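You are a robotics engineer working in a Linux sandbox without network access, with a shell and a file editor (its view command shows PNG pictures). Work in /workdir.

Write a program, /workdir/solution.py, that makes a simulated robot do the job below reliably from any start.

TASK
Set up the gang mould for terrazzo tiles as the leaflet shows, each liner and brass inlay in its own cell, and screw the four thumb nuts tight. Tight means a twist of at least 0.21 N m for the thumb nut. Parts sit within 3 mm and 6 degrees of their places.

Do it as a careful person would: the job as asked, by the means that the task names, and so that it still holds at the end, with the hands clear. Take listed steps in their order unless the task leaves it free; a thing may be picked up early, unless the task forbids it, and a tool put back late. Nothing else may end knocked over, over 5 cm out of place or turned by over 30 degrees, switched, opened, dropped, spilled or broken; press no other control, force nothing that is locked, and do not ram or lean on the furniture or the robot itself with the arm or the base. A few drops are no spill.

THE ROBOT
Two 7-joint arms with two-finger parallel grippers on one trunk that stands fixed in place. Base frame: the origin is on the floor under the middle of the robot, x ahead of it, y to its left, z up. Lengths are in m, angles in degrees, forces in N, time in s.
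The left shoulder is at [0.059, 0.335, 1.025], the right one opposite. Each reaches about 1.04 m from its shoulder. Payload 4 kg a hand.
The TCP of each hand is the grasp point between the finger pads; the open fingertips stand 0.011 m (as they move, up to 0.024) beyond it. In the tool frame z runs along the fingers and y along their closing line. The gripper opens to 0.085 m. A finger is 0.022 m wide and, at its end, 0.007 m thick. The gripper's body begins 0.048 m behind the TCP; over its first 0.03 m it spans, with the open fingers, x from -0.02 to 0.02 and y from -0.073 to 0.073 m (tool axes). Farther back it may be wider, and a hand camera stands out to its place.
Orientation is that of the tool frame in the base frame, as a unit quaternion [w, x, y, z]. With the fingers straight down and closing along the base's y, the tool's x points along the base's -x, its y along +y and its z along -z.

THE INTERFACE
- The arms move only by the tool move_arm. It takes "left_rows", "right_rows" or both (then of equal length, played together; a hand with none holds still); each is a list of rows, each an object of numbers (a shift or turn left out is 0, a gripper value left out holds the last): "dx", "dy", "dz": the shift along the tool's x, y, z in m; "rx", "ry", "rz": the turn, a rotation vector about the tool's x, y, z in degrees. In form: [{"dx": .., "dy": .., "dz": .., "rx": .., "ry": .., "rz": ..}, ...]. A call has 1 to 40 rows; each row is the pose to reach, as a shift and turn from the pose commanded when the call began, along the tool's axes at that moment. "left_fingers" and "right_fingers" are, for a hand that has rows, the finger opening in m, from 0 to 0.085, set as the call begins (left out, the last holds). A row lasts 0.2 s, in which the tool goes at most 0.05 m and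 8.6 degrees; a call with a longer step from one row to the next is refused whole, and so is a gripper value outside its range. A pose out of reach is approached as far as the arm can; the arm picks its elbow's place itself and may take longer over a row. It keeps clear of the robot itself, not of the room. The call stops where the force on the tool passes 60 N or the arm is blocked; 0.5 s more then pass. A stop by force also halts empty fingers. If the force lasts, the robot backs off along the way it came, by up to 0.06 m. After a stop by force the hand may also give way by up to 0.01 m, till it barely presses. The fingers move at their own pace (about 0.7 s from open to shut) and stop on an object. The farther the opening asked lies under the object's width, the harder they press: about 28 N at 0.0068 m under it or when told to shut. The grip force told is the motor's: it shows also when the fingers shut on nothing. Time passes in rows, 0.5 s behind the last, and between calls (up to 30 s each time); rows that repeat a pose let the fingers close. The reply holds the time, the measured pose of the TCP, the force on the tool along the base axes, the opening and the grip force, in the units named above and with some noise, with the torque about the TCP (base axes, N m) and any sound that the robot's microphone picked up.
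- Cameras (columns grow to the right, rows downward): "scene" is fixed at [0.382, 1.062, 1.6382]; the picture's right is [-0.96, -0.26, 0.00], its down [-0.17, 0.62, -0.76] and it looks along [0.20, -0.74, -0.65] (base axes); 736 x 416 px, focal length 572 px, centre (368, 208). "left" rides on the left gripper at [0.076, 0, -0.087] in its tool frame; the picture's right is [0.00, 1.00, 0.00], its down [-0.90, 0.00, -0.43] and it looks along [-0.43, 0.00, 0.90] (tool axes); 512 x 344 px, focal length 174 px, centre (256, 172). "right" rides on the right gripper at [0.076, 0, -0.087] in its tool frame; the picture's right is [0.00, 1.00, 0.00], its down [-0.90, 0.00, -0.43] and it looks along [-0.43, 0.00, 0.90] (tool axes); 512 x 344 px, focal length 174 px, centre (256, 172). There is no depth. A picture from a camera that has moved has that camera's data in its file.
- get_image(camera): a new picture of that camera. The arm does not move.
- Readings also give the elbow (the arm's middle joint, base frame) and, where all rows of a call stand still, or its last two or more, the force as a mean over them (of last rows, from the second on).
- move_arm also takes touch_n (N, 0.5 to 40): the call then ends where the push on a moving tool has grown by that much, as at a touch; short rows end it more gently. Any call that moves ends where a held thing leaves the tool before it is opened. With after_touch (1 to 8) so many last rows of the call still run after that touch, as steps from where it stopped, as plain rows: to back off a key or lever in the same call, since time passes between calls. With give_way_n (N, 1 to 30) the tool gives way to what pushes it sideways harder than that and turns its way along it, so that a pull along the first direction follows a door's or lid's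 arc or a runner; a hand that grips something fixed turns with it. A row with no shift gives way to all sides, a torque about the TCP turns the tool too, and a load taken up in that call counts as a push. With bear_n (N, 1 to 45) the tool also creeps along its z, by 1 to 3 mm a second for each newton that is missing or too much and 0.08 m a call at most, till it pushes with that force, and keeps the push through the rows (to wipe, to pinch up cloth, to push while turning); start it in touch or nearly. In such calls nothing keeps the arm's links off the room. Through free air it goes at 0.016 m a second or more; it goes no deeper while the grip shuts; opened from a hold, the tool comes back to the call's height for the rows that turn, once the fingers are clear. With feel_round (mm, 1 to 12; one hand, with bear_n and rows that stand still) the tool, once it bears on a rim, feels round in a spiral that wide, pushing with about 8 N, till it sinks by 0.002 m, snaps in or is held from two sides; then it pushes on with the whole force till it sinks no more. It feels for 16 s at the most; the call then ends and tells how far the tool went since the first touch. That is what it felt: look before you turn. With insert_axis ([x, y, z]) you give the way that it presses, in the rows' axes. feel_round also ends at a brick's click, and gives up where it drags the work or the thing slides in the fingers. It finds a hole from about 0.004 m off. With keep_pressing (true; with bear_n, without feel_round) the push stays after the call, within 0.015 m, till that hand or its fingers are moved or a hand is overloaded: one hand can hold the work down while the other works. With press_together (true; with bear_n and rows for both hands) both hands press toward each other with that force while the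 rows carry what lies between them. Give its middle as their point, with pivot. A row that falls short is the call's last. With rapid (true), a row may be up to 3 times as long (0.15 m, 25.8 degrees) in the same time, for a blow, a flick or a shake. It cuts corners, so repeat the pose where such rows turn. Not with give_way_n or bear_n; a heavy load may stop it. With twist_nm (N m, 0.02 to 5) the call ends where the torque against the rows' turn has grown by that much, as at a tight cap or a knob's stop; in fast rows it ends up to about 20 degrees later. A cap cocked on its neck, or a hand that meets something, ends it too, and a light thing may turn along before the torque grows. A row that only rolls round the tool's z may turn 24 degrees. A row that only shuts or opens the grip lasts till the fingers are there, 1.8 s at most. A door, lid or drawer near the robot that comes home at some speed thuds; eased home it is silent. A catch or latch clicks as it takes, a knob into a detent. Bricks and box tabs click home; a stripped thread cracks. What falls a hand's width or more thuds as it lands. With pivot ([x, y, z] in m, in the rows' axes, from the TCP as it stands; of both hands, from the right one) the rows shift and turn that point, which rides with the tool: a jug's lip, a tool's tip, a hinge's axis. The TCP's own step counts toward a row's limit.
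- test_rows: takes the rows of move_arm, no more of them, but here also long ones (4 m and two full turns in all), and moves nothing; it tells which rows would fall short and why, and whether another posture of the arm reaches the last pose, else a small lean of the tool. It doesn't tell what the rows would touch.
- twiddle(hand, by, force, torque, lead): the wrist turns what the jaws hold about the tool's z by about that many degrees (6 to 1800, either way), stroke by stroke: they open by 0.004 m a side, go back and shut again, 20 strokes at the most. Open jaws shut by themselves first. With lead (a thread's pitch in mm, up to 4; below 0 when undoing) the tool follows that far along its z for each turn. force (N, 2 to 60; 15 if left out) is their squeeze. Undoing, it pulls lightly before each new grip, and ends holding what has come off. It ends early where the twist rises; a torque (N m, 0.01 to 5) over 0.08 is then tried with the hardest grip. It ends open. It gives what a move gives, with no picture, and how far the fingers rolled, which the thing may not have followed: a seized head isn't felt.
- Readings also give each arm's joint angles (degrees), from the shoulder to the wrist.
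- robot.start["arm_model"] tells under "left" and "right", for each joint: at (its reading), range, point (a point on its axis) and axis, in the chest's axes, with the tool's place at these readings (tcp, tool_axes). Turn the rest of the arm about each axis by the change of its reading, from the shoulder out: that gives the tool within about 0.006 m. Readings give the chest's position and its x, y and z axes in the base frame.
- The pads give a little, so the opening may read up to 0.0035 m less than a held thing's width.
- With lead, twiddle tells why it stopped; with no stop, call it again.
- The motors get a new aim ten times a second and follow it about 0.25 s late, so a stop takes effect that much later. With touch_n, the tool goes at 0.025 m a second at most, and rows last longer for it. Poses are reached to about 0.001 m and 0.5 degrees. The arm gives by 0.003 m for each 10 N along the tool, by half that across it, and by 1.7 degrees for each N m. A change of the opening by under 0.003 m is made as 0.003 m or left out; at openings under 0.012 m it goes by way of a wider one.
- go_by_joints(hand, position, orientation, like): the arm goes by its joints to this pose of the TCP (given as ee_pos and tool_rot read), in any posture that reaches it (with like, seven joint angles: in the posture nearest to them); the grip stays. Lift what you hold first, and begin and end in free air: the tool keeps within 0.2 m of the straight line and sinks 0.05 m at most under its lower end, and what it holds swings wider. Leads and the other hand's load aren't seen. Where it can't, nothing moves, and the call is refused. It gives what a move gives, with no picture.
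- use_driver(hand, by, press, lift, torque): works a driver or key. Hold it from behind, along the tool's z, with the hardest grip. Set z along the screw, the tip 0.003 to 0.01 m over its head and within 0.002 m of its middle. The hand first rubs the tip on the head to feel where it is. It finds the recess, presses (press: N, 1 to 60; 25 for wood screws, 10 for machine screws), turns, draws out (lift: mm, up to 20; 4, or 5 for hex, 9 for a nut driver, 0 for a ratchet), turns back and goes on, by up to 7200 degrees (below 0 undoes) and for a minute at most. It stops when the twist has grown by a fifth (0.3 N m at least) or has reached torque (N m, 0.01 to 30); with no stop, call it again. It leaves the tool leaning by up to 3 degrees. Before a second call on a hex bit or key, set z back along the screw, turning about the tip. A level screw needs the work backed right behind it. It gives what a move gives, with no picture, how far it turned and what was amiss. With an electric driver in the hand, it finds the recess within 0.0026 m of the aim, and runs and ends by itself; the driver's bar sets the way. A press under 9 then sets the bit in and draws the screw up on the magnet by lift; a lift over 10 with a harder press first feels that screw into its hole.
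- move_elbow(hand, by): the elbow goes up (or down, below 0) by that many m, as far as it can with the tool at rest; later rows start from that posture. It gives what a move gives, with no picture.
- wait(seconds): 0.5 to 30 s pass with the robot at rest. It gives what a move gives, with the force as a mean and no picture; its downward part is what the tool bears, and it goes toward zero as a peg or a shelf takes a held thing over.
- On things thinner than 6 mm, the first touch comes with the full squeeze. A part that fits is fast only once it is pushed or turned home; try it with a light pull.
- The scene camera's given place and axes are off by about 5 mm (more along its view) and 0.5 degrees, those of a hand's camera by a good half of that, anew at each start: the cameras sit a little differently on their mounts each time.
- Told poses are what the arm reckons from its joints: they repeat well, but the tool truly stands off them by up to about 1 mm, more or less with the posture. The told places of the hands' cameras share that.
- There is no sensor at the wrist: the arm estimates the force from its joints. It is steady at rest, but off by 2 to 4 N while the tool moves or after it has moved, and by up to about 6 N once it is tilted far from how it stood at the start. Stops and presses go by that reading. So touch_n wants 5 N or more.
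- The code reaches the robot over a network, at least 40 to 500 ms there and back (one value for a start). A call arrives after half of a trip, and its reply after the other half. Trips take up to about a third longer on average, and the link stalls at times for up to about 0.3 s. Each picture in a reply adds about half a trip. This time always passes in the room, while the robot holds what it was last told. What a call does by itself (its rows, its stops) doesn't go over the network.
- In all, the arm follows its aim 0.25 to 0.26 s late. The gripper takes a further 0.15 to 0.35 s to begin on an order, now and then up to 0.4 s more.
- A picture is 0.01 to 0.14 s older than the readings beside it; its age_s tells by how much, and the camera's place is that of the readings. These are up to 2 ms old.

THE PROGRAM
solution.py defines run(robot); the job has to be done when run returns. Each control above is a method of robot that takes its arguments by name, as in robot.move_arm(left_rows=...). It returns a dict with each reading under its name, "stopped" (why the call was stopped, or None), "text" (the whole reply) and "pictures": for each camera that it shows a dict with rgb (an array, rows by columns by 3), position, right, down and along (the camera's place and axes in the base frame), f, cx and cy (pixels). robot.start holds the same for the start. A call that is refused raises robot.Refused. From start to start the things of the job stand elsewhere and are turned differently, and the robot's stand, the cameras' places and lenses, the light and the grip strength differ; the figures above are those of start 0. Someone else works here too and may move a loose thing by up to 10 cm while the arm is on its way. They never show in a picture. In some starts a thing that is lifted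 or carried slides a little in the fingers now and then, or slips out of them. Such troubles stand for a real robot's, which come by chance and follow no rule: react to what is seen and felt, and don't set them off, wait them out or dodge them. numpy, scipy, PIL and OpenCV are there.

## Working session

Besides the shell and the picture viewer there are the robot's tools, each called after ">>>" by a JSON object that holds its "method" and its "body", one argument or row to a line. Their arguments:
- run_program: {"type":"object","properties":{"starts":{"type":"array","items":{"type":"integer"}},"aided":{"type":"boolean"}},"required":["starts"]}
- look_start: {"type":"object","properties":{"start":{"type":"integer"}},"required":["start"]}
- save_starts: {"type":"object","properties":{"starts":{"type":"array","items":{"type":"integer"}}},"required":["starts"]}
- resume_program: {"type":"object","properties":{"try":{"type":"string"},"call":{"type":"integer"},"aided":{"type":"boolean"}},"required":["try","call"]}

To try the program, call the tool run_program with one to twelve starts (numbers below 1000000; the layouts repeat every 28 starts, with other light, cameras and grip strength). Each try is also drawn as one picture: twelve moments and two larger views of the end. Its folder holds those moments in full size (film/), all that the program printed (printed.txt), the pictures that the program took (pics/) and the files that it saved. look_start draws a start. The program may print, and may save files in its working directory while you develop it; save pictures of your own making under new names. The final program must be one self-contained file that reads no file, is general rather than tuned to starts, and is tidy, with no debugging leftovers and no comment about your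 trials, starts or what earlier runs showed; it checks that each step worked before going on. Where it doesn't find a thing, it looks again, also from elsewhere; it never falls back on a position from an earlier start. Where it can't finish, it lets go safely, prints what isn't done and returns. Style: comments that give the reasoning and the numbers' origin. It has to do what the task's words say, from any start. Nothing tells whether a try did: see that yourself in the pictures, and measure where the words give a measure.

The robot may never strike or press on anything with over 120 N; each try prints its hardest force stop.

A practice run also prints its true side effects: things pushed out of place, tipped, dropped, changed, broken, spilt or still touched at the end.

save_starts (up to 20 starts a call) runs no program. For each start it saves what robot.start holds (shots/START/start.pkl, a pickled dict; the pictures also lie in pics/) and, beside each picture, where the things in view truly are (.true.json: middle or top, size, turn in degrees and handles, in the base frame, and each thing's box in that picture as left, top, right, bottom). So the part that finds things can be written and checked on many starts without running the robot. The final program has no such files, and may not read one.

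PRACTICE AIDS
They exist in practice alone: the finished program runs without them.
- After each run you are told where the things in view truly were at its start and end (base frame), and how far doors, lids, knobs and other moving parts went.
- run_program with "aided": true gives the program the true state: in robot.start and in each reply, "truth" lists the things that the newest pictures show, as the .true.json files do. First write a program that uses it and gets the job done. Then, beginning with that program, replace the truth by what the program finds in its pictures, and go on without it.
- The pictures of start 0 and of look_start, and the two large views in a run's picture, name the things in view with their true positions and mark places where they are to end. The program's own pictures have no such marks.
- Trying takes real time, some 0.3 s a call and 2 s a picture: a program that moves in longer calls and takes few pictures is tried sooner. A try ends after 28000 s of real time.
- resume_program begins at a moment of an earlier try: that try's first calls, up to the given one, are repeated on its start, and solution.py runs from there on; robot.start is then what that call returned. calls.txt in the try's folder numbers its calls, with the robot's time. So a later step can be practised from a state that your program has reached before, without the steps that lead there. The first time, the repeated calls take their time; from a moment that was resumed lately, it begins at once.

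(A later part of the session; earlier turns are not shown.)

```bash
cd /workdir; cat > brief.sh <<'E'
# condensed view of a printed.txt
sed -E 's/ Tq \[[^]]*\]//; s/ e \[[^]]*\] \[[^]]*\]//; s/ \(.* hand\)//; s/the force on the tool changed.*/TOUCH/; s/ +/ /g; s/ t [0-9.]+//' "$1" | grep -v '^ *$' | cut -c1-140
E
bash brief.sh runs/013_start0/printed.txt | grep -v -e gripped -e checkpoint -e above | head -90; wc -l solution.py
```

```text
 plan green liner right True 1.31 10.0 48.3 6.0 6.0
 refit green liner 0.59 [-0.33 1.67 -3.37 -0. -0. 0.15]
 held 0.52 1394.2 [ 0.16 0.15 -0.72 -0.01 1.36 0.27]
 base 0.54 877.27 [-0.85 0.75 0.09 0.06 0.01 -0.17]
entry 20.4 r [720.2 13.7 796.7] F [-1. 0.3 0.7] w 48.4 27.8 
bottom -0.9 r [720.1 13.8 775.4] F [-2.2 -0.4 2.5] w 48.4 27.5 
 refit green liner 0.54 [ 0.86 0.91 -0.07 -0. 0. 0.51]
 seated [ 0.54 0.71 -0.98 -0.06 0.08 0.49]
 plan red liner left True 1.26 -0.0 29.3 6.0 4.0
 refit red liner 0.46 [-4.09 -0.66 -2.83 -1.31 1.23 0.97]
 held 0.52 391.65 [ 0.51 0.56 -1. -0.49 -0.08 -0.2 ]
 base 0.45 630.46 [ 0.85 -1.96 0.83 -0.01 -0.26 -0.6 ]
entry 20.3 l [713.5 129.3 806.7] F [ 0. -0.2 1.7] w 28.1 28.0 
bottom 0.5 l [713.7 129.5 786.9] F [-2.2 0.3 8.1] w 28.1 28.0 
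 refit red liner 0.48 [ 0.82 -1.84 0.84 0. 0.01 0.87]
 seated [ 0.8 -1.5 1.36 0.09 -0.18 0.77]
 plan blue liner left True 1.21 -0.0 25.7 6.0 6.0
 refit blue liner 0.58 [-0.7 1.12 -0.38 0. -0. -0.09]
 held 0.61 395.57 [ 0.19 -0.1 0.37 0.06 -0.87 -0.19]
 base 0.5 937.89 [-0.32 1.69 -0.2 -0.04 0.43 0.58]
entry 21.0 l [716.4 71.6 805.6] F [-0.2 0.3 2.1] w 24.8 27.9 
bottom 0.6 l [716.4 71. 785.2] F [ 0.4 -1.2 5.3] w 24.8 28.0 
 refit blue liner 0.52 [-0.66 1.02 1.15 -0. -0. 0.24]
 seated [-0.45 1.57 1.78 0.46 -0.15 0.24]
 plan yellow liner right True 1.34 5.0 27.6 6.0 6.0
 refit yellow liner 0.63 [-1.31 0.56 -1. -0. -0. 0.06]
 held 0.69 389.55 [ 0.47 -0.01 0.49 -0.02 -0.51 -0.04]
 base 0.56 865.77 [-0.64 0.33 -0.19 0.04 -0.4 0.07]
entry 20.1 r [718. -44.1 805.9] F [-1. -0.5 -0.8] w 26.8 28.0 
bottom -0.2 r [718.6 -43.6 785.6] F [-3.4 -1.7 3.4] w 26.8 27.6 
 refit yellow liner 0.58 [ 0.44 0.4 -0.18 0. 0. 0.11]
 seated [-0.26 1.03 -0.33 0.15 0.16 0.18]
 plan round inlay right True 1.2 20.0 33.79 6.0 6.0
 refit round inlay 0.62 [-0.28 -1.27 -0.26 -0. -0. -0. ]
 held 0.41 209.74 [-0.11 0.13 -1.03 -0.01 4.03 0.01]
 base 0.62 554.37 [-0.21 -0.31 -0.11 0.02 0.39 0.19]
 refit red liner 0.49 [ 0.03 3.88 -1.07 -0. 0. -0.55]
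entry 3.4 r [712.3 127.7 794.9] F [-1.2 -2.4 4.6] w 33.2 27.4 
bottom 3.1 r [713. 128.3 794.6] F [-1.7 -2.8 8.1] w 33.2 27.6 
 refit round inlay 0.68 [ 2.92 0.99 -1.9 0. 0. -0. ]
 seated [ 4.07 1.95 1.29 0.07 -0.36 0.03]
 plan square inlay left True 0.54 5.0 30.5 6.0 6.0
 refit square inlay 0.52 [-1.22 0.68 0.84 3.72 -0.27 -1.22]
 held 0.61 189.97 [-0.23 -0.03 0.51 0.07 -1.89 -0.14]
 base 0.52 905.68 [ 0.67 0.12 0.21 -0.1 0.03 -0.26]
 refit blue liner 0.54 [ 0.45 -4.04 -1.36 0. 0. 1.22]
entry 1.0 l [712.4 70.9 790.5] F [ 0.8 -0.7 1.7] w 30.4 27.9 
bottom -0.3 l [712.6 71. 789.2] F [-0.2 -0.2 4.7] w 30.4 28.2 
 refit square inlay 0.38 [-0.65 0.15 -0.48 0. -0. -0.33]
 seated [-0.62 0.35 -0.76 0.02 -0.14 -0.48]
 plan hexagon inlay right True 0.71 10.0 32.3 6.0 6.0
 refit hexagon inlay 0.56 [-1.04 -0.69 -0.71 0. 0. 1.68]
 held 0.66 211.58 [ 0.49 0.12 -0.16 -0.04 -1.01 -0.06]
 base 0.59 882.88 [-0.48 0.31 0.22 0.29 -0.52 0.3 ]
 refit yellow liner 0.47 [ 0.01 -1.9 -0.04 -0. -0. -0.39]
entry 1.6 r [715.8 -43.6 791.9] F [-1.2 -0.8 -0.6] w 32.4 28.1 
bottom 1.5 r [715.9 -43.5 791.8] F [-3.4 -0.7 4.8] w 32.4 27.9 
 refit hexagon inlay 0.51 [-1.26 -0.45 -2.17 0. -0. 0.07]
 seated [-1.05 0.21 -0.68 0.11 0.01 0.1 ]
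 plan divider 1 left True 0.97 10.0 33.0 6.0 6.0
 refit divider 0.44 [-1.85 0.43 -0.88 -0. -0. 0.28]
 held 0.49 299.17 [ 0.44 0.06 -0.57 0.05 -0.84 -0.25]
 base 0.57 205.11 [ 1.17 -1.02 -0.97 -0.21 0.24 -0.1 ]
entry 22.6 l [719.9 160. 828. ] F [-1.4 -0.8 1.5] w 34.0 27.6 
bottom -0.8 l [719.8 160.1 804.6] F [-0.3 -0.1 2.6] w 34.0 27.8 
 refit divider 0.37 [-0.76 -1.74 1.13 0. 0. -0.55]
 seated [-0.37 -1.5 0.3 0.04 -0.11 -0.57]
 plan divider 2 left True 1.42 20.0 33.0 6.0 6.0
 refit divider 0.44 [-1.79 -0.03 -1.04 0.01 -0. -0.14]
 held 0.5 240.13 [ 0.82 0.06 -0.53 -0.07 -1.1 0.07]
 base 0.5 254.55 [ 0.19 -0.34 1.04 -0.02 0.03 0.13]
entry 23.0 l [720. 103.5 830.5] F [-1.4 -0.3 1.7] w 34.0 27.4 
bottom -1.7 l [720.4 104. 805.8] F [-0.9 0.7 2.5] w 34.0 27.7 
 refit divider 0.33 [-0.69 1.83 0.41 0. 0. -4.37]
 seated [-0.22 2.28 -1.31 0.11 -0.26 -4.39]
 plan divider 3 right True 1.09 15.0 7.8 6.0 6.0
 refit divider 0.51 [0.44 0.14 1.02 0. 0. 0.34]
 held 0.67 110.52 [-0.59 -0.13 0.22 0.07 0.97 -0.04]
 base 0.61 608.69 [-1.41 0.82 -0.81 0.01 0.12 -0.33]
entry 23.5 r [717.9 42.6 830.4] F [-0.2 -0.9 2.3] w 8.0 28.1 
bottom 1.8 r [717.9 42.9 808.7] F [-0.1 -1.9 6.9] w 8.0 28.0 
 refit divider 0.7 [-0.83 0.07 0.07 0. -0. 0.16]
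 seated [-0.71 0.37 1.84 0.29 -0.13 0.14]
 plan divider 4 right True 0.83 10.0 7.8 6.0 6.0
 refit divider 0.51 [-0.56 0.42 -0.42 0. -0. 0.41]
 held 0.64 124.91 [-0.63 0.11 -0.51 -0.03 0.85 -0.01]
 base 0.59 684.11 [-0.33 0.25 0.77 0.14 -0.12 0.26]
entry 22.7 r [720.2 -15.4 830.5] F [-0.1 -2. 0.8] w 8.0 27.7 
bottom -1.0 r [720.5 -14.5 806.8] F [-0.2 -2.8 2.4] w 8.0 28.1 
 refit divider 0.66 [-0.09 -0.48 -0.57 0. 0. 0.01]
1634 solution.py
```

View /workdir/runs/013_start0/film.png

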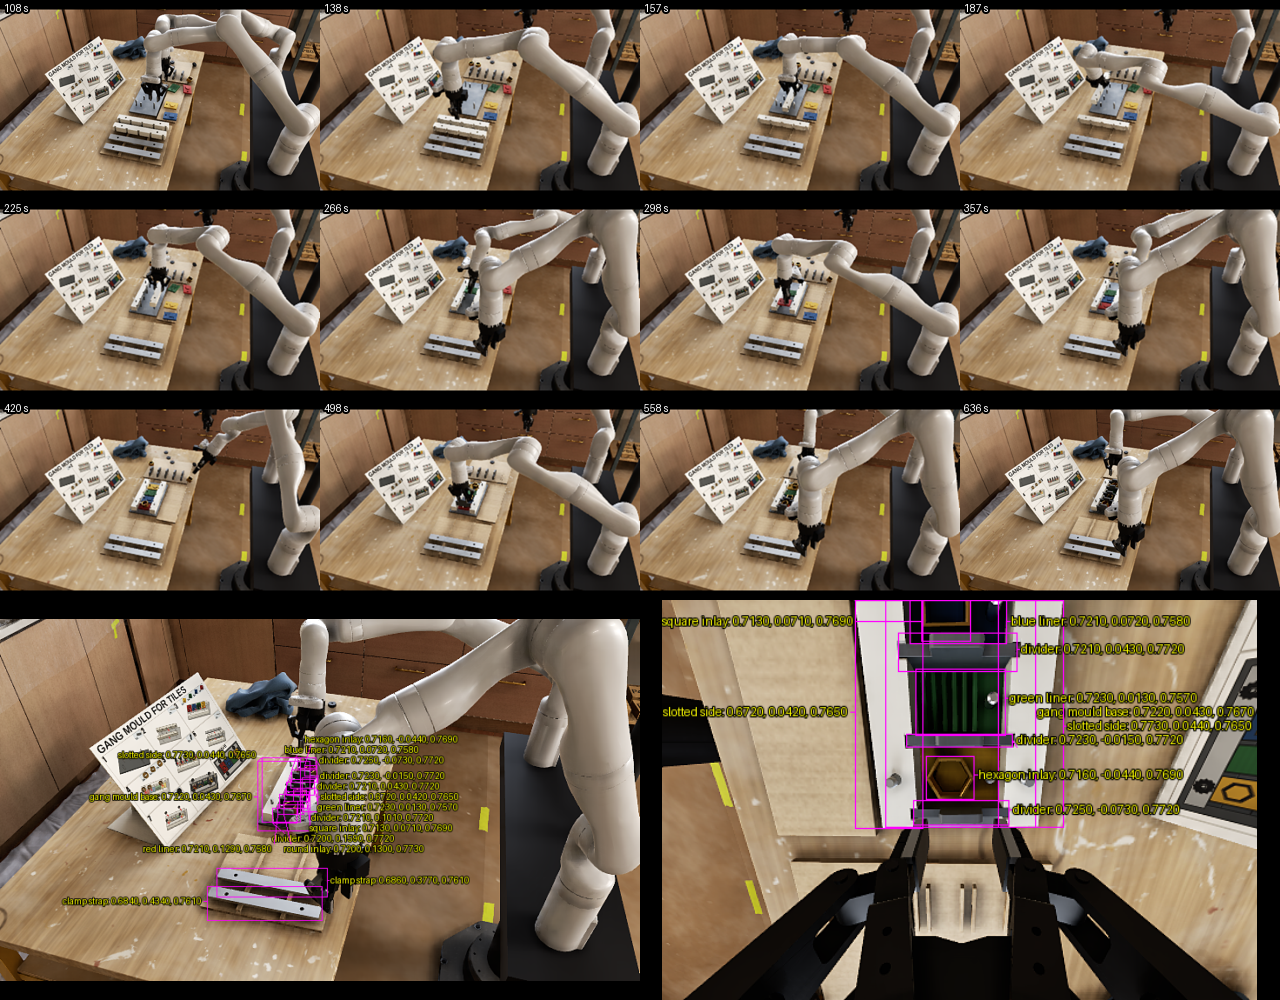

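```bash
cd /workdir && ls -la . src dev && wc -l src/*.py && cat src/10_geometry.py src/20_models.py src/25_kinds.py
```

```text
.:
total 232
drwxr-xr-x  9 agent agent  4096 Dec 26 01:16 .
drwxr-xr-x 22 root  root   4096 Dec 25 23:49 ..
-rw-r--r--  1 agent agent   211 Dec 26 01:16 brief.sh
drwxr-xr-x  2 agent agent  4096 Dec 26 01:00 dev
-rw-r--r--  1 agent agent   906 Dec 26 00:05 geo.py
-rw-r--r--  1 agent agent   457 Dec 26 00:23 m0.pkl
-rw-r--r--  1 agent agent   278 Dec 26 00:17 m0l.pkl
-rwxr-xr-x  1 agent agent   119 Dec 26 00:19 mk.sh
-rw-r--r--  1 agent agent   445 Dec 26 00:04 mont.py
-rw-r--r--  1 agent agent  5646 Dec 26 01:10 off.py
-rw-r--r--  1 agent agent   291 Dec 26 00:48 pad.pkl
drwxr-xr-x  2 agent agent  4096 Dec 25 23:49 pics
drwxr-xr-x 24 agent agent  4096 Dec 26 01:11 runs
drwxr-xr-x 30 agent agent  4096 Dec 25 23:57 shots
-rw-r--r--  1 agent agent 78517 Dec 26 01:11 solution.py
drwxr-xr-x  2 agent agent  4096 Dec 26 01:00 src
drwxr-xr-x  3 agent agent  4096 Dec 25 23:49 start0
-rw-r--r--  1 agent agent   910 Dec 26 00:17 t1.py
-rw-r--r--  1 agent agent   980 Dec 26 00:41 t10.py
-rw-r--r--  1 agent agent  2096 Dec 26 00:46 t11.py
-rw-r--r--  1 agent agent  2856 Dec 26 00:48 t12.py
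-rw-r--r--  1 agent agent  1277 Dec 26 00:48 t13.py
-rw-r--r--  1 agent agent   903 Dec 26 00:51 t14.py
-rw-r--r--  1 agent agent  1944 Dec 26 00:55 t15.py
-rw-r--r--  1 agent agent   594 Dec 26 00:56 t16.py
-rw-r--r--  1 agent agent  2081 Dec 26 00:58 t17.py
-rw-r--r--  1 agent agent   506 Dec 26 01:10 t18.py
-rw-r--r--  1 agent agent  1073 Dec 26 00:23 t2.py
-rw-r--r--  1 agent agent  1230 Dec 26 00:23 t3.py
-rw-r--r--  1 agent agent   637 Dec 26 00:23 t4.py
-rw-r--r--  1 agent agent  4190 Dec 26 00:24 t5.py
-rw-r--r--  1 agent agent  1701 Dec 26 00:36 t6.py
-rw-r--r--  1 agent agent   454 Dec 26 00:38 t7.py
-rw-r--r--  1 agent agent  1865 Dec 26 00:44 t8.py
-rw-r--r--  1 agent agent   440 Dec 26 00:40 t9.py
-rw-r--r--  1 agent agent   243 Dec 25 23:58 truth.py
drwxr-xr-x  2 agent agent  4096 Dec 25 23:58 v

dev:
total 44
drwxr-xr-x 2 agent agent 4096 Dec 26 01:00 .
drwxr-xr-x 9 agent agent 4096 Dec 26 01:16 ..
-rw-r--r-- 1 agent agent 1066 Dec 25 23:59 e1.py
-rw-r--r-- 1 agent agent 1899 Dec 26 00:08 e2.py
-rw-r--r-- 1 agent agent 1651 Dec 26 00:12 e3.py
-rw-r--r-- 1 agent agent 2062 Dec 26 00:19 e4.py
-rw-r--r-- 1 agent agent  808 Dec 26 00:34 e5.py
-rw-r--r-- 1 agent agent  577 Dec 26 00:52 e6.py
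-rw-r--r-- 1 agent agent  238 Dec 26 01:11 e7.py
-rw-r--r-- 1 agent agent 1826 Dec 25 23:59 explib.py
-rw-r--r-- 1 agent agent 3230 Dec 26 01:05 rec.py

src:
total 100
drwxr-xr-x 2 agent agent  4096 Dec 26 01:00 .
drwxr-xr-x 9 agent agent  4096 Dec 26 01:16 ..
-rw-r--r-- 1 agent agent  6096 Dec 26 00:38 10_geometry.py
-rw-r--r-- 1 agent agent  5441 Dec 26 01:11 20_models.py
-rw-r--r-- 1 agent agent  1900 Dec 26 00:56 25_kinds.py
-rw-r--r-- 1 agent agent 13220 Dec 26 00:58 30_vision.py
-rw-r--r-- 1 agent agent  9956 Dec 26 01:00 35_find.py
-rw-r--r-- 1 agent agent  8144 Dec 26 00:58 40_arms.py
-rw-r--r-- 1 agent agent 12549 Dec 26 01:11 50_plan.py
-rw-r--r-- 1 agent agent  3048 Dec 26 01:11 55_seats.py
-rw-r--r-- 1 agent agent  3165 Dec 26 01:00 60_bench.py
-rw-r--r-- 1 agent agent 11530 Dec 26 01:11 70_job.py
  178 src/10_geometry.py
  125 src/20_models.py
   34 src/25_kinds.py
  255 src/30_vision.py
  190 src/35_find.py
  182 src/40_arms.py
  258 src/50_plan.py
   56 src/55_seats.py
   68 src/60_bench.py
  232 src/70_job.py
 1578 total
import functools
import itertools

import cv2
import numpy as np
from scipy.spatial import ConvexHull
from scipy.spatial.transform import Rotation

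MM = 0.001
DEG = np.pi / 180
X, Y, Z = np.eye(3)


# ---------------------------------------------------------------------------
# Poses (4 x 4 matrices)
# ---------------------------------------------------------------------------

def shift(x=0.0, y=0.0, z=0.0):
    pose = np.eye(4)
    pose[:3, 3] = x, y, z
    return pose


def turn(axis, degrees):
    pose = np.eye(4)
    pose[:3, :3] = Rotation.from_rotvec(np.asarray(axis, float) * degrees * DEG).as_matrix()
    return pose


def flat(x, y, z, yaw):
    return shift(x, y, z) @ turn(Z, yaw)


def inv(pose):
    out = np.eye(4)
    out[:3, :3] = pose[:3, :3].T
    out[:3, 3] = -pose[:3, :3].T @ pose[:3, 3]
    return out


def apply(pose, points):
    return np.asarray(points, float) @ pose[:3, :3].T + pose[:3, 3]


def from_step(step):
    """The pose for a step: a shift in m and a rotation vector in radians."""
    pose = shift(*step[:3])
    pose[:3, :3] = Rotation.from_rotvec(step[3:]).as_matrix()
    return pose


def to_step(pose):
    return np.r_[pose[:3, 3], Rotation.from_matrix(pose[:3, :3]).as_rotvec()]


def apart(a, b):
    """Distance in m and angle in degrees between two poses."""
    step = to_step(inv(a) @ b)
    return np.linalg.norm(step[:3]), np.linalg.norm(step[3:]) / DEG


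def yaw_of(pose):
    return np.arctan2(pose[1, 0] - pose[0, 1], pose[0, 0] + pose[1, 1]) / DEG


def tilt_of(pose):
    return np.arccos(np.clip(pose[2, 2], -1, 1)) / DEG


def levelled(pose):
    return flat(*pose[:3, 3], yaw_of(pose))


def raised(pose, height):
    return shift(z=height) @ pose


def wrap(degrees, period=360.0):
    return (degrees + period / 2) % period - period / 2


def unit(v):
    return v / np.maximum(np.linalg.norm(v, axis=-1, keepdims=True), 1e-12)


# ---------------------------------------------------------------------------
# Shapes: convex solids (what blocks a view or a finger) and edges (what a
# picture shows)
# ---------------------------------------------------------------------------

class Solid:
    """The convex hull of some points."""

    def __init__(self, corners):
        self.corners = np.asarray(corners, float)
        planes = ConvexHull(self.corners).equations
        planes = planes[np.unique(planes.round(6) + 0.0, axis=0, return_index=True)[1]]
        self.normals, self.offsets = planes[:, :3], planes[:, 3]
        self.middle = (self.corners.min(0) + self.corners.max(0)) / 2
        self.radius = np.linalg.norm(self.corners - self.middle, axis=1).max()

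    def gap(self, points):
        """How far the points are outside (below zero: inside)."""
        return (points @ self.normals.T + self.offsets).max(-1)

    def hides(self, eye, points, grow):
        """Which sight lines from the eye to the points pass through the solid."""
        start = self.normals @ eye + self.offsets - grow
        slope = (points - eye) @ self.normals.T
        at = -start / np.where(np.abs(slope) < 1e-12, 1e-12, slope)
        enters = np.where(slope < 0, at, 0.0).max(1)
        leaves = np.where(slope >= 0, at, 1.0).min(1)
        return enters < np.minimum(leaves, 1.0)


def rectangle(length, width, x=0.0, y=0.0):
    return np.array([(-1, -1), (1, -1), (1, 1), (-1, 1)]) * (length / 2, width / 2) + (x, y)


def polygon(radius, corners=24, x=0.0, y=0.0, first=0.0):
    a = first * DEG + np.arange(corners) * 2 * np.pi / corners
    return radius * np.c_[np.cos(a), np.sin(a)] + (x, y)


def prism(outline, low, high):
    return [(x, y, z) for x, y in outline for z in (low, high)]


class Shape:
    """A part's model. It is described in mm and kept in m."""

    SPACING = 1.5  # mm between edge samples: about two pixels from close by

    def __init__(self):
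        self.solids, self.middles, self.radii = [], np.zeros((0, 3)), np.zeros(0)
        # per sample: point, direction, the normals of the two faces that meet
        # there, the length that it stands for, and 1 if it shows only as a contour
        self.samples = np.zeros((0, 14))

    def edge(self, a, b, face_a, face_b, contour=False):
        a, b = np.asarray(a, float), np.asarray(b, float)
        length = np.linalg.norm(b - a)
        count = max(1, int(round(length / self.SPACING)))
        points = a + np.outer((np.arange(count) + 0.5) / count, b - a)
        rest = np.r_[unit(b - a), face_a, face_b, length / count * MM, contour]
        self.samples = np.r_[self.samples, np.c_[points * MM, np.tile(rest, (count, 1))]]

    def rim(self, outline, z, face=Z, inward=False):
        """The edge where walls along an anticlockwise outline meet a level face."""
        for a, b in zip(outline, np.roll(outline, -1, 0)):
            wall = unit(np.array([b[1] - a[1], a[0] - b[0], 0.0]))
            self.edge((*a, z), (*b, z), face, -wall if inward else wall)
        return self

    def walls(self, outline, low, high, smooth=False):
        """The upright edges of a prism; those of a round one show only as its contour."""
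        sides = np.roll(outline, -1, 0) - outline
        normals = unit(np.c_[sides[:, 1], -sides[:, 0], np.zeros(len(sides))])
        for i, corner in enumerate(outline):
            self.edge((*corner, low), (*corner, high), normals[i - 1], normals[i], smooth)
        return self

    def solid(self, outline, low, high):
        return self.lump(prism(outline, low, high))

    def lump(self, corners):
        """A convex solid of which only the room that it takes matters."""
        solid = Solid(np.asarray(corners, float) * MM)
        self.solids.append(solid)
        self.middles, self.radii = np.r_[self.middles, [solid.middle]], np.r_[self.radii, solid.radius]
        return self

    def block(self, outline, low, high, smooth=False):
        self.rim(outline, high).rim(outline, low, -Z).walls(outline, low, high, smooth)
        return self.solid(outline, low, high)

    def hole(self, diameter, x, y, z):
        return self.rim(polygon(diameter / 2, 16, x, y), z, inward=True)


# ---------------------------------------------------------------------------
# The hand
# ---------------------------------------------------------------------------

CAMERA = shift(0.076, 0.0, -0.087) @ turn(Y, -25.45) @ turn(Z, 90)   # in the tool frame
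PAD = (22, 37.5)   # mm: width and length of a finger's pad


def tip_ahead(opening):
    """How far the fingertips stand beyond the TCP: they swing on 57.5 mm links."""
    sideways = 0.037 - (0.0854 - opening) / 2
    return 0.011 + np.sqrt(0.0575 ** 2 - sideways ** 2) - 0.044


@functools.cache
def hand_at(opening):
    """The gripper and its camera in the tool frame, at an opening in whole mm."""
    tip, half = tip_ahead(opening * MM) / MM, opening / 2
    hand = Shape().lump(prism(rectangle(40, 76), -80, -52))
    for s in (-1, 1):
        hand.lump(prism(rectangle(22, 7, 0, s * (half + 3.5)), tip - PAD[1], tip))
        back = [(x, y, tip - z) for x in (-11, 11) for y, z in ((3, 13), (7.5, 13))]
        back += [(x, y, tip - z) for x in (-14, 14) for y, z in ((3, 38), (21, 34), (32, 50), (3, 52))]
        link = [(x, y, tip - z) for x in (-19.5, 19.5) for y, z in ((1, 44), (32, 48))]
        link += [(x, y - half, z) for x in (-19.5, 19.5)
                 for y, z in ((7, -78), (max(68, half + 32), -85))]
        for corners in (back, link):
            hand.lump([(x, s * (half + y), z) for x, y, z in corners])
    hand.in_view = list(hand.solids)
    hand.lump(prism(polygon(39, 12), -300, -82))
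    return hand.lump(prism(rectangle(72, 46, 70, 0), -130, -76))


def hand_shape(opening):
    return hand_at(int(round(opening / MM)))


def pad_edges(opening):
    """The edges of the two pads that the hand's camera sees, as measured in its pictures."""
    pads, tip, half = Shape(), tip_ahead(opening) / MM, opening / 2 / MM
    for s in (-1, 1):
        for a, b in (((11, 2, -3.1), (11, 6.5, -3.1)), ((11, 2, -37.5), (11, 6.5, -37.5)),
                     ((11, 7.2, -3), (11, 7.2, -36)), ((11, 1.8, -4), (11, 1.8, -35)),
                     ((8, 0.7, 0.55), (-8, 0.7, 0.55)), ((-11.3, 0.7, -5), (-11.3, 0.7, -34))):
            pads.edge(*[(x, s * (half + y), tip + z) for x, y, z in (a, b)], X, X)
    return pads.samples


# ---------------------------------------------------------------------------
# The parts. Sizes (mm) are measured in close pictures; every part's frame lies
# in the middle of its foot, with z up.
# ---------------------------------------------------------------------------

PLATE, SIDE, STRAP, LINER, BOSS, INLAY, NUT = 11, 28, 8, 9, 15, 19, 13.6   # heights
STUD_TOP, PIN_TOP = 55, 36.6
STUDS = [(x, y) for y in (-50.2, 50.2) for x in (-87.2, 87.2)]
PITCH = 58.1            # from cell to cell
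PIN_Y, BOSS_Y = 24.2, -6
BAR = (256, 30)         # outline of the sides and the straps
CELLS = {"red": -1.5, "blue": -0.5, "green": 0.5, "yellow": 1.5}   # leaflet, pins away
FORMS = {"red": "round", "blue": "square", "yellow": "hexagon"}
BOSSES = {"red": 29.3, "blue": 25.7, "yellow": 27.6}   # widths across the flats


def form(name, width, y=0.0):
    """The outline of a boss or an inlay, by its width across the flats."""
    corners, first = {"round": (24, 0), "square": (4, 45), "hexagon": (6, 30)}[name]
    return polygon(width / 2 / np.cos(np.pi / corners), corners, 0, y, first)


def base_shape():
    shape = Shape().block(rectangle(279, 149), 0, PLATE)
    for x, y in STUDS:
        shape.block(polygon(3.7, 12, x, y), PLATE, STUD_TOP, smooth=True)
    for cell in CELLS.values():
        shape.block(polygon(4, 12, cell * PITCH, PIN_Y), PLATE, PIN_TOP, smooth=True)
    return shape


def side_shape():
    """The slots face +y."""
    corners = rectangle(*BAR)
    slots = [(slot * PITCH + x, y) for slot in (2, 1, 0, -1, -2)
             for x, y in ((4.3, 15), (4.3, 9.2), (-4.3, 9.2), (-4.3, 15))]
    outline = np.r_[corners[:3], slots, corners[3:]]
    shape = Shape().rim(outline, SIDE).rim(outline, 0, -Z).walls(outline, 0, SIDE)
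    shape.solid(rectangle(BAR[0], 24.2, 0, -2.9), 0, SIDE)
    for low, high in ((-128, -120.5), (-111.9, -62.4), (-53.8, -4.3)):
        for s in (-1, 1):
            shape.solid(rectangle(high - low, BAR[1], s * (low + high) / 2), 0, SIDE)
    return shape.hole(8.6, -87.2, 0, SIDE).hole(8.6, 87.2, 0, SIDE)


def strap_shape():
    shape = Shape().block(rectangle(*BAR), 0, STRAP)
    return shape.hole(8.6, -87.2, 0, STRAP).hole(8.6, 87.2, 0, STRAP)


def liner_shape(colour):
    shape = Shape().block(rectangle(48.3, 68.3), 0, LINER).hole(8.6, 0, PIN_Y, LINER)
    if colour in FORMS:
        return shape.block(form(FORMS[colour], BOSSES[colour], BOSS_Y), LINER, BOSS, colour == "red")
    for rib in range(6):
        shape.block(rectangle(44, 3.6, 0, rib * 8.1 - 29.4), LINER, 12)
    return shape


def inlay_shape(name):
    outer, inner = {"round": (33.5, 29.4), "square": (30.5, 26.6), "hexagon": (32.3, 28.1)}[name]
    shape = Shape().block(form(name, outer), 0, INLAY, name == "round")
    return shape.rim(form(name, inner), INLAY, inward=True)


def divider_shape():
    return Shape().block(rectangle(79, 7.8), 0, 27.5).block(rectangle(33, 7.8), 27.5, 41)


def nut_shape():
    """A star of twelve teeth on a low hub."""
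    teeth, gaps = polygon(15.7, 12), polygon(13.2, 12, first=15)
    star = np.stack([teeth, gaps], 1).reshape(-1, 2)
    shape = Shape().rim(star, NUT).rim(star, 2.7, -Z).hole(8.8, 0, 0, NUT)
    return shape.solid(gaps, 0, NUT)


class Kind:
    """A sort of part: its model, colour and count, and the turn that leaves it looking the same."""

    def __init__(self, name, shape, colour, count, period):
        self.name, self.shape, self.colour, self.count, self.period = name, shape, colour, count, period
        self.corners = np.concatenate([solid.corners for solid in shape.solids])
        # Points scattered through the body: each must show the part's colour.
        scatter = np.random.default_rng(0).uniform(self.corners.min(0), self.corners.max(0), (900, 3))
        inside = np.min([solid.gap(scatter) for solid in shape.solids], 0) < -1.0 * MM
        self.body = scatter[inside][:40]
        self.size = np.ptp(self.corners, axis=0)
        self.middle = self.size * (0, 0, 0.5)
        self.rivals = [self]   # the kinds that only a close look tells from this one


BASE = Kind("base", base_shape(), "grey", 1, 360)
SIDES = Kind("slotted side", side_shape(), "white", 2, 360)
STRAPS = Kind("strap", strap_shape(), "grey", 2, 180)
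DIVIDERS = Kind("divider", divider_shape(), "grey", 5, 180)
NUTS = Kind("thumb nut", nut_shape(), "dark", 4, 30)
LINERS = {colour: Kind(colour + " liner", liner_shape(colour), colour, 1, 360) for colour in CELLS}
INLAYS = {colour: Kind(name + " inlay", inlay_shape(name), "brass", 1,
                       {"round": 0, "square": 90, "hexagon": 60}[name])
          for colour, name in FORMS.items()}
for inlay in INLAYS.values():
    inlay.rivals = list(INLAYS.values())

# The boards on which the parts are laid out; the rack has two battens.
TRAY = Kind("board", Shape().block(rectangle(280, 240), 0, 9), "wood", 1, 180)
LINER_TRAY = Kind("liner board", Shape().block(rectangle(100, 310), 0, 9), "wood", 1, 180)
RACK = Kind("rack", Shape().block(rectangle(280, 240), 0, 9).block(rectangle(11, 228, -52), 9, 17)
            .block(rectangle(11, 228, 52), 9, 17), "wood", 1, 180)
```

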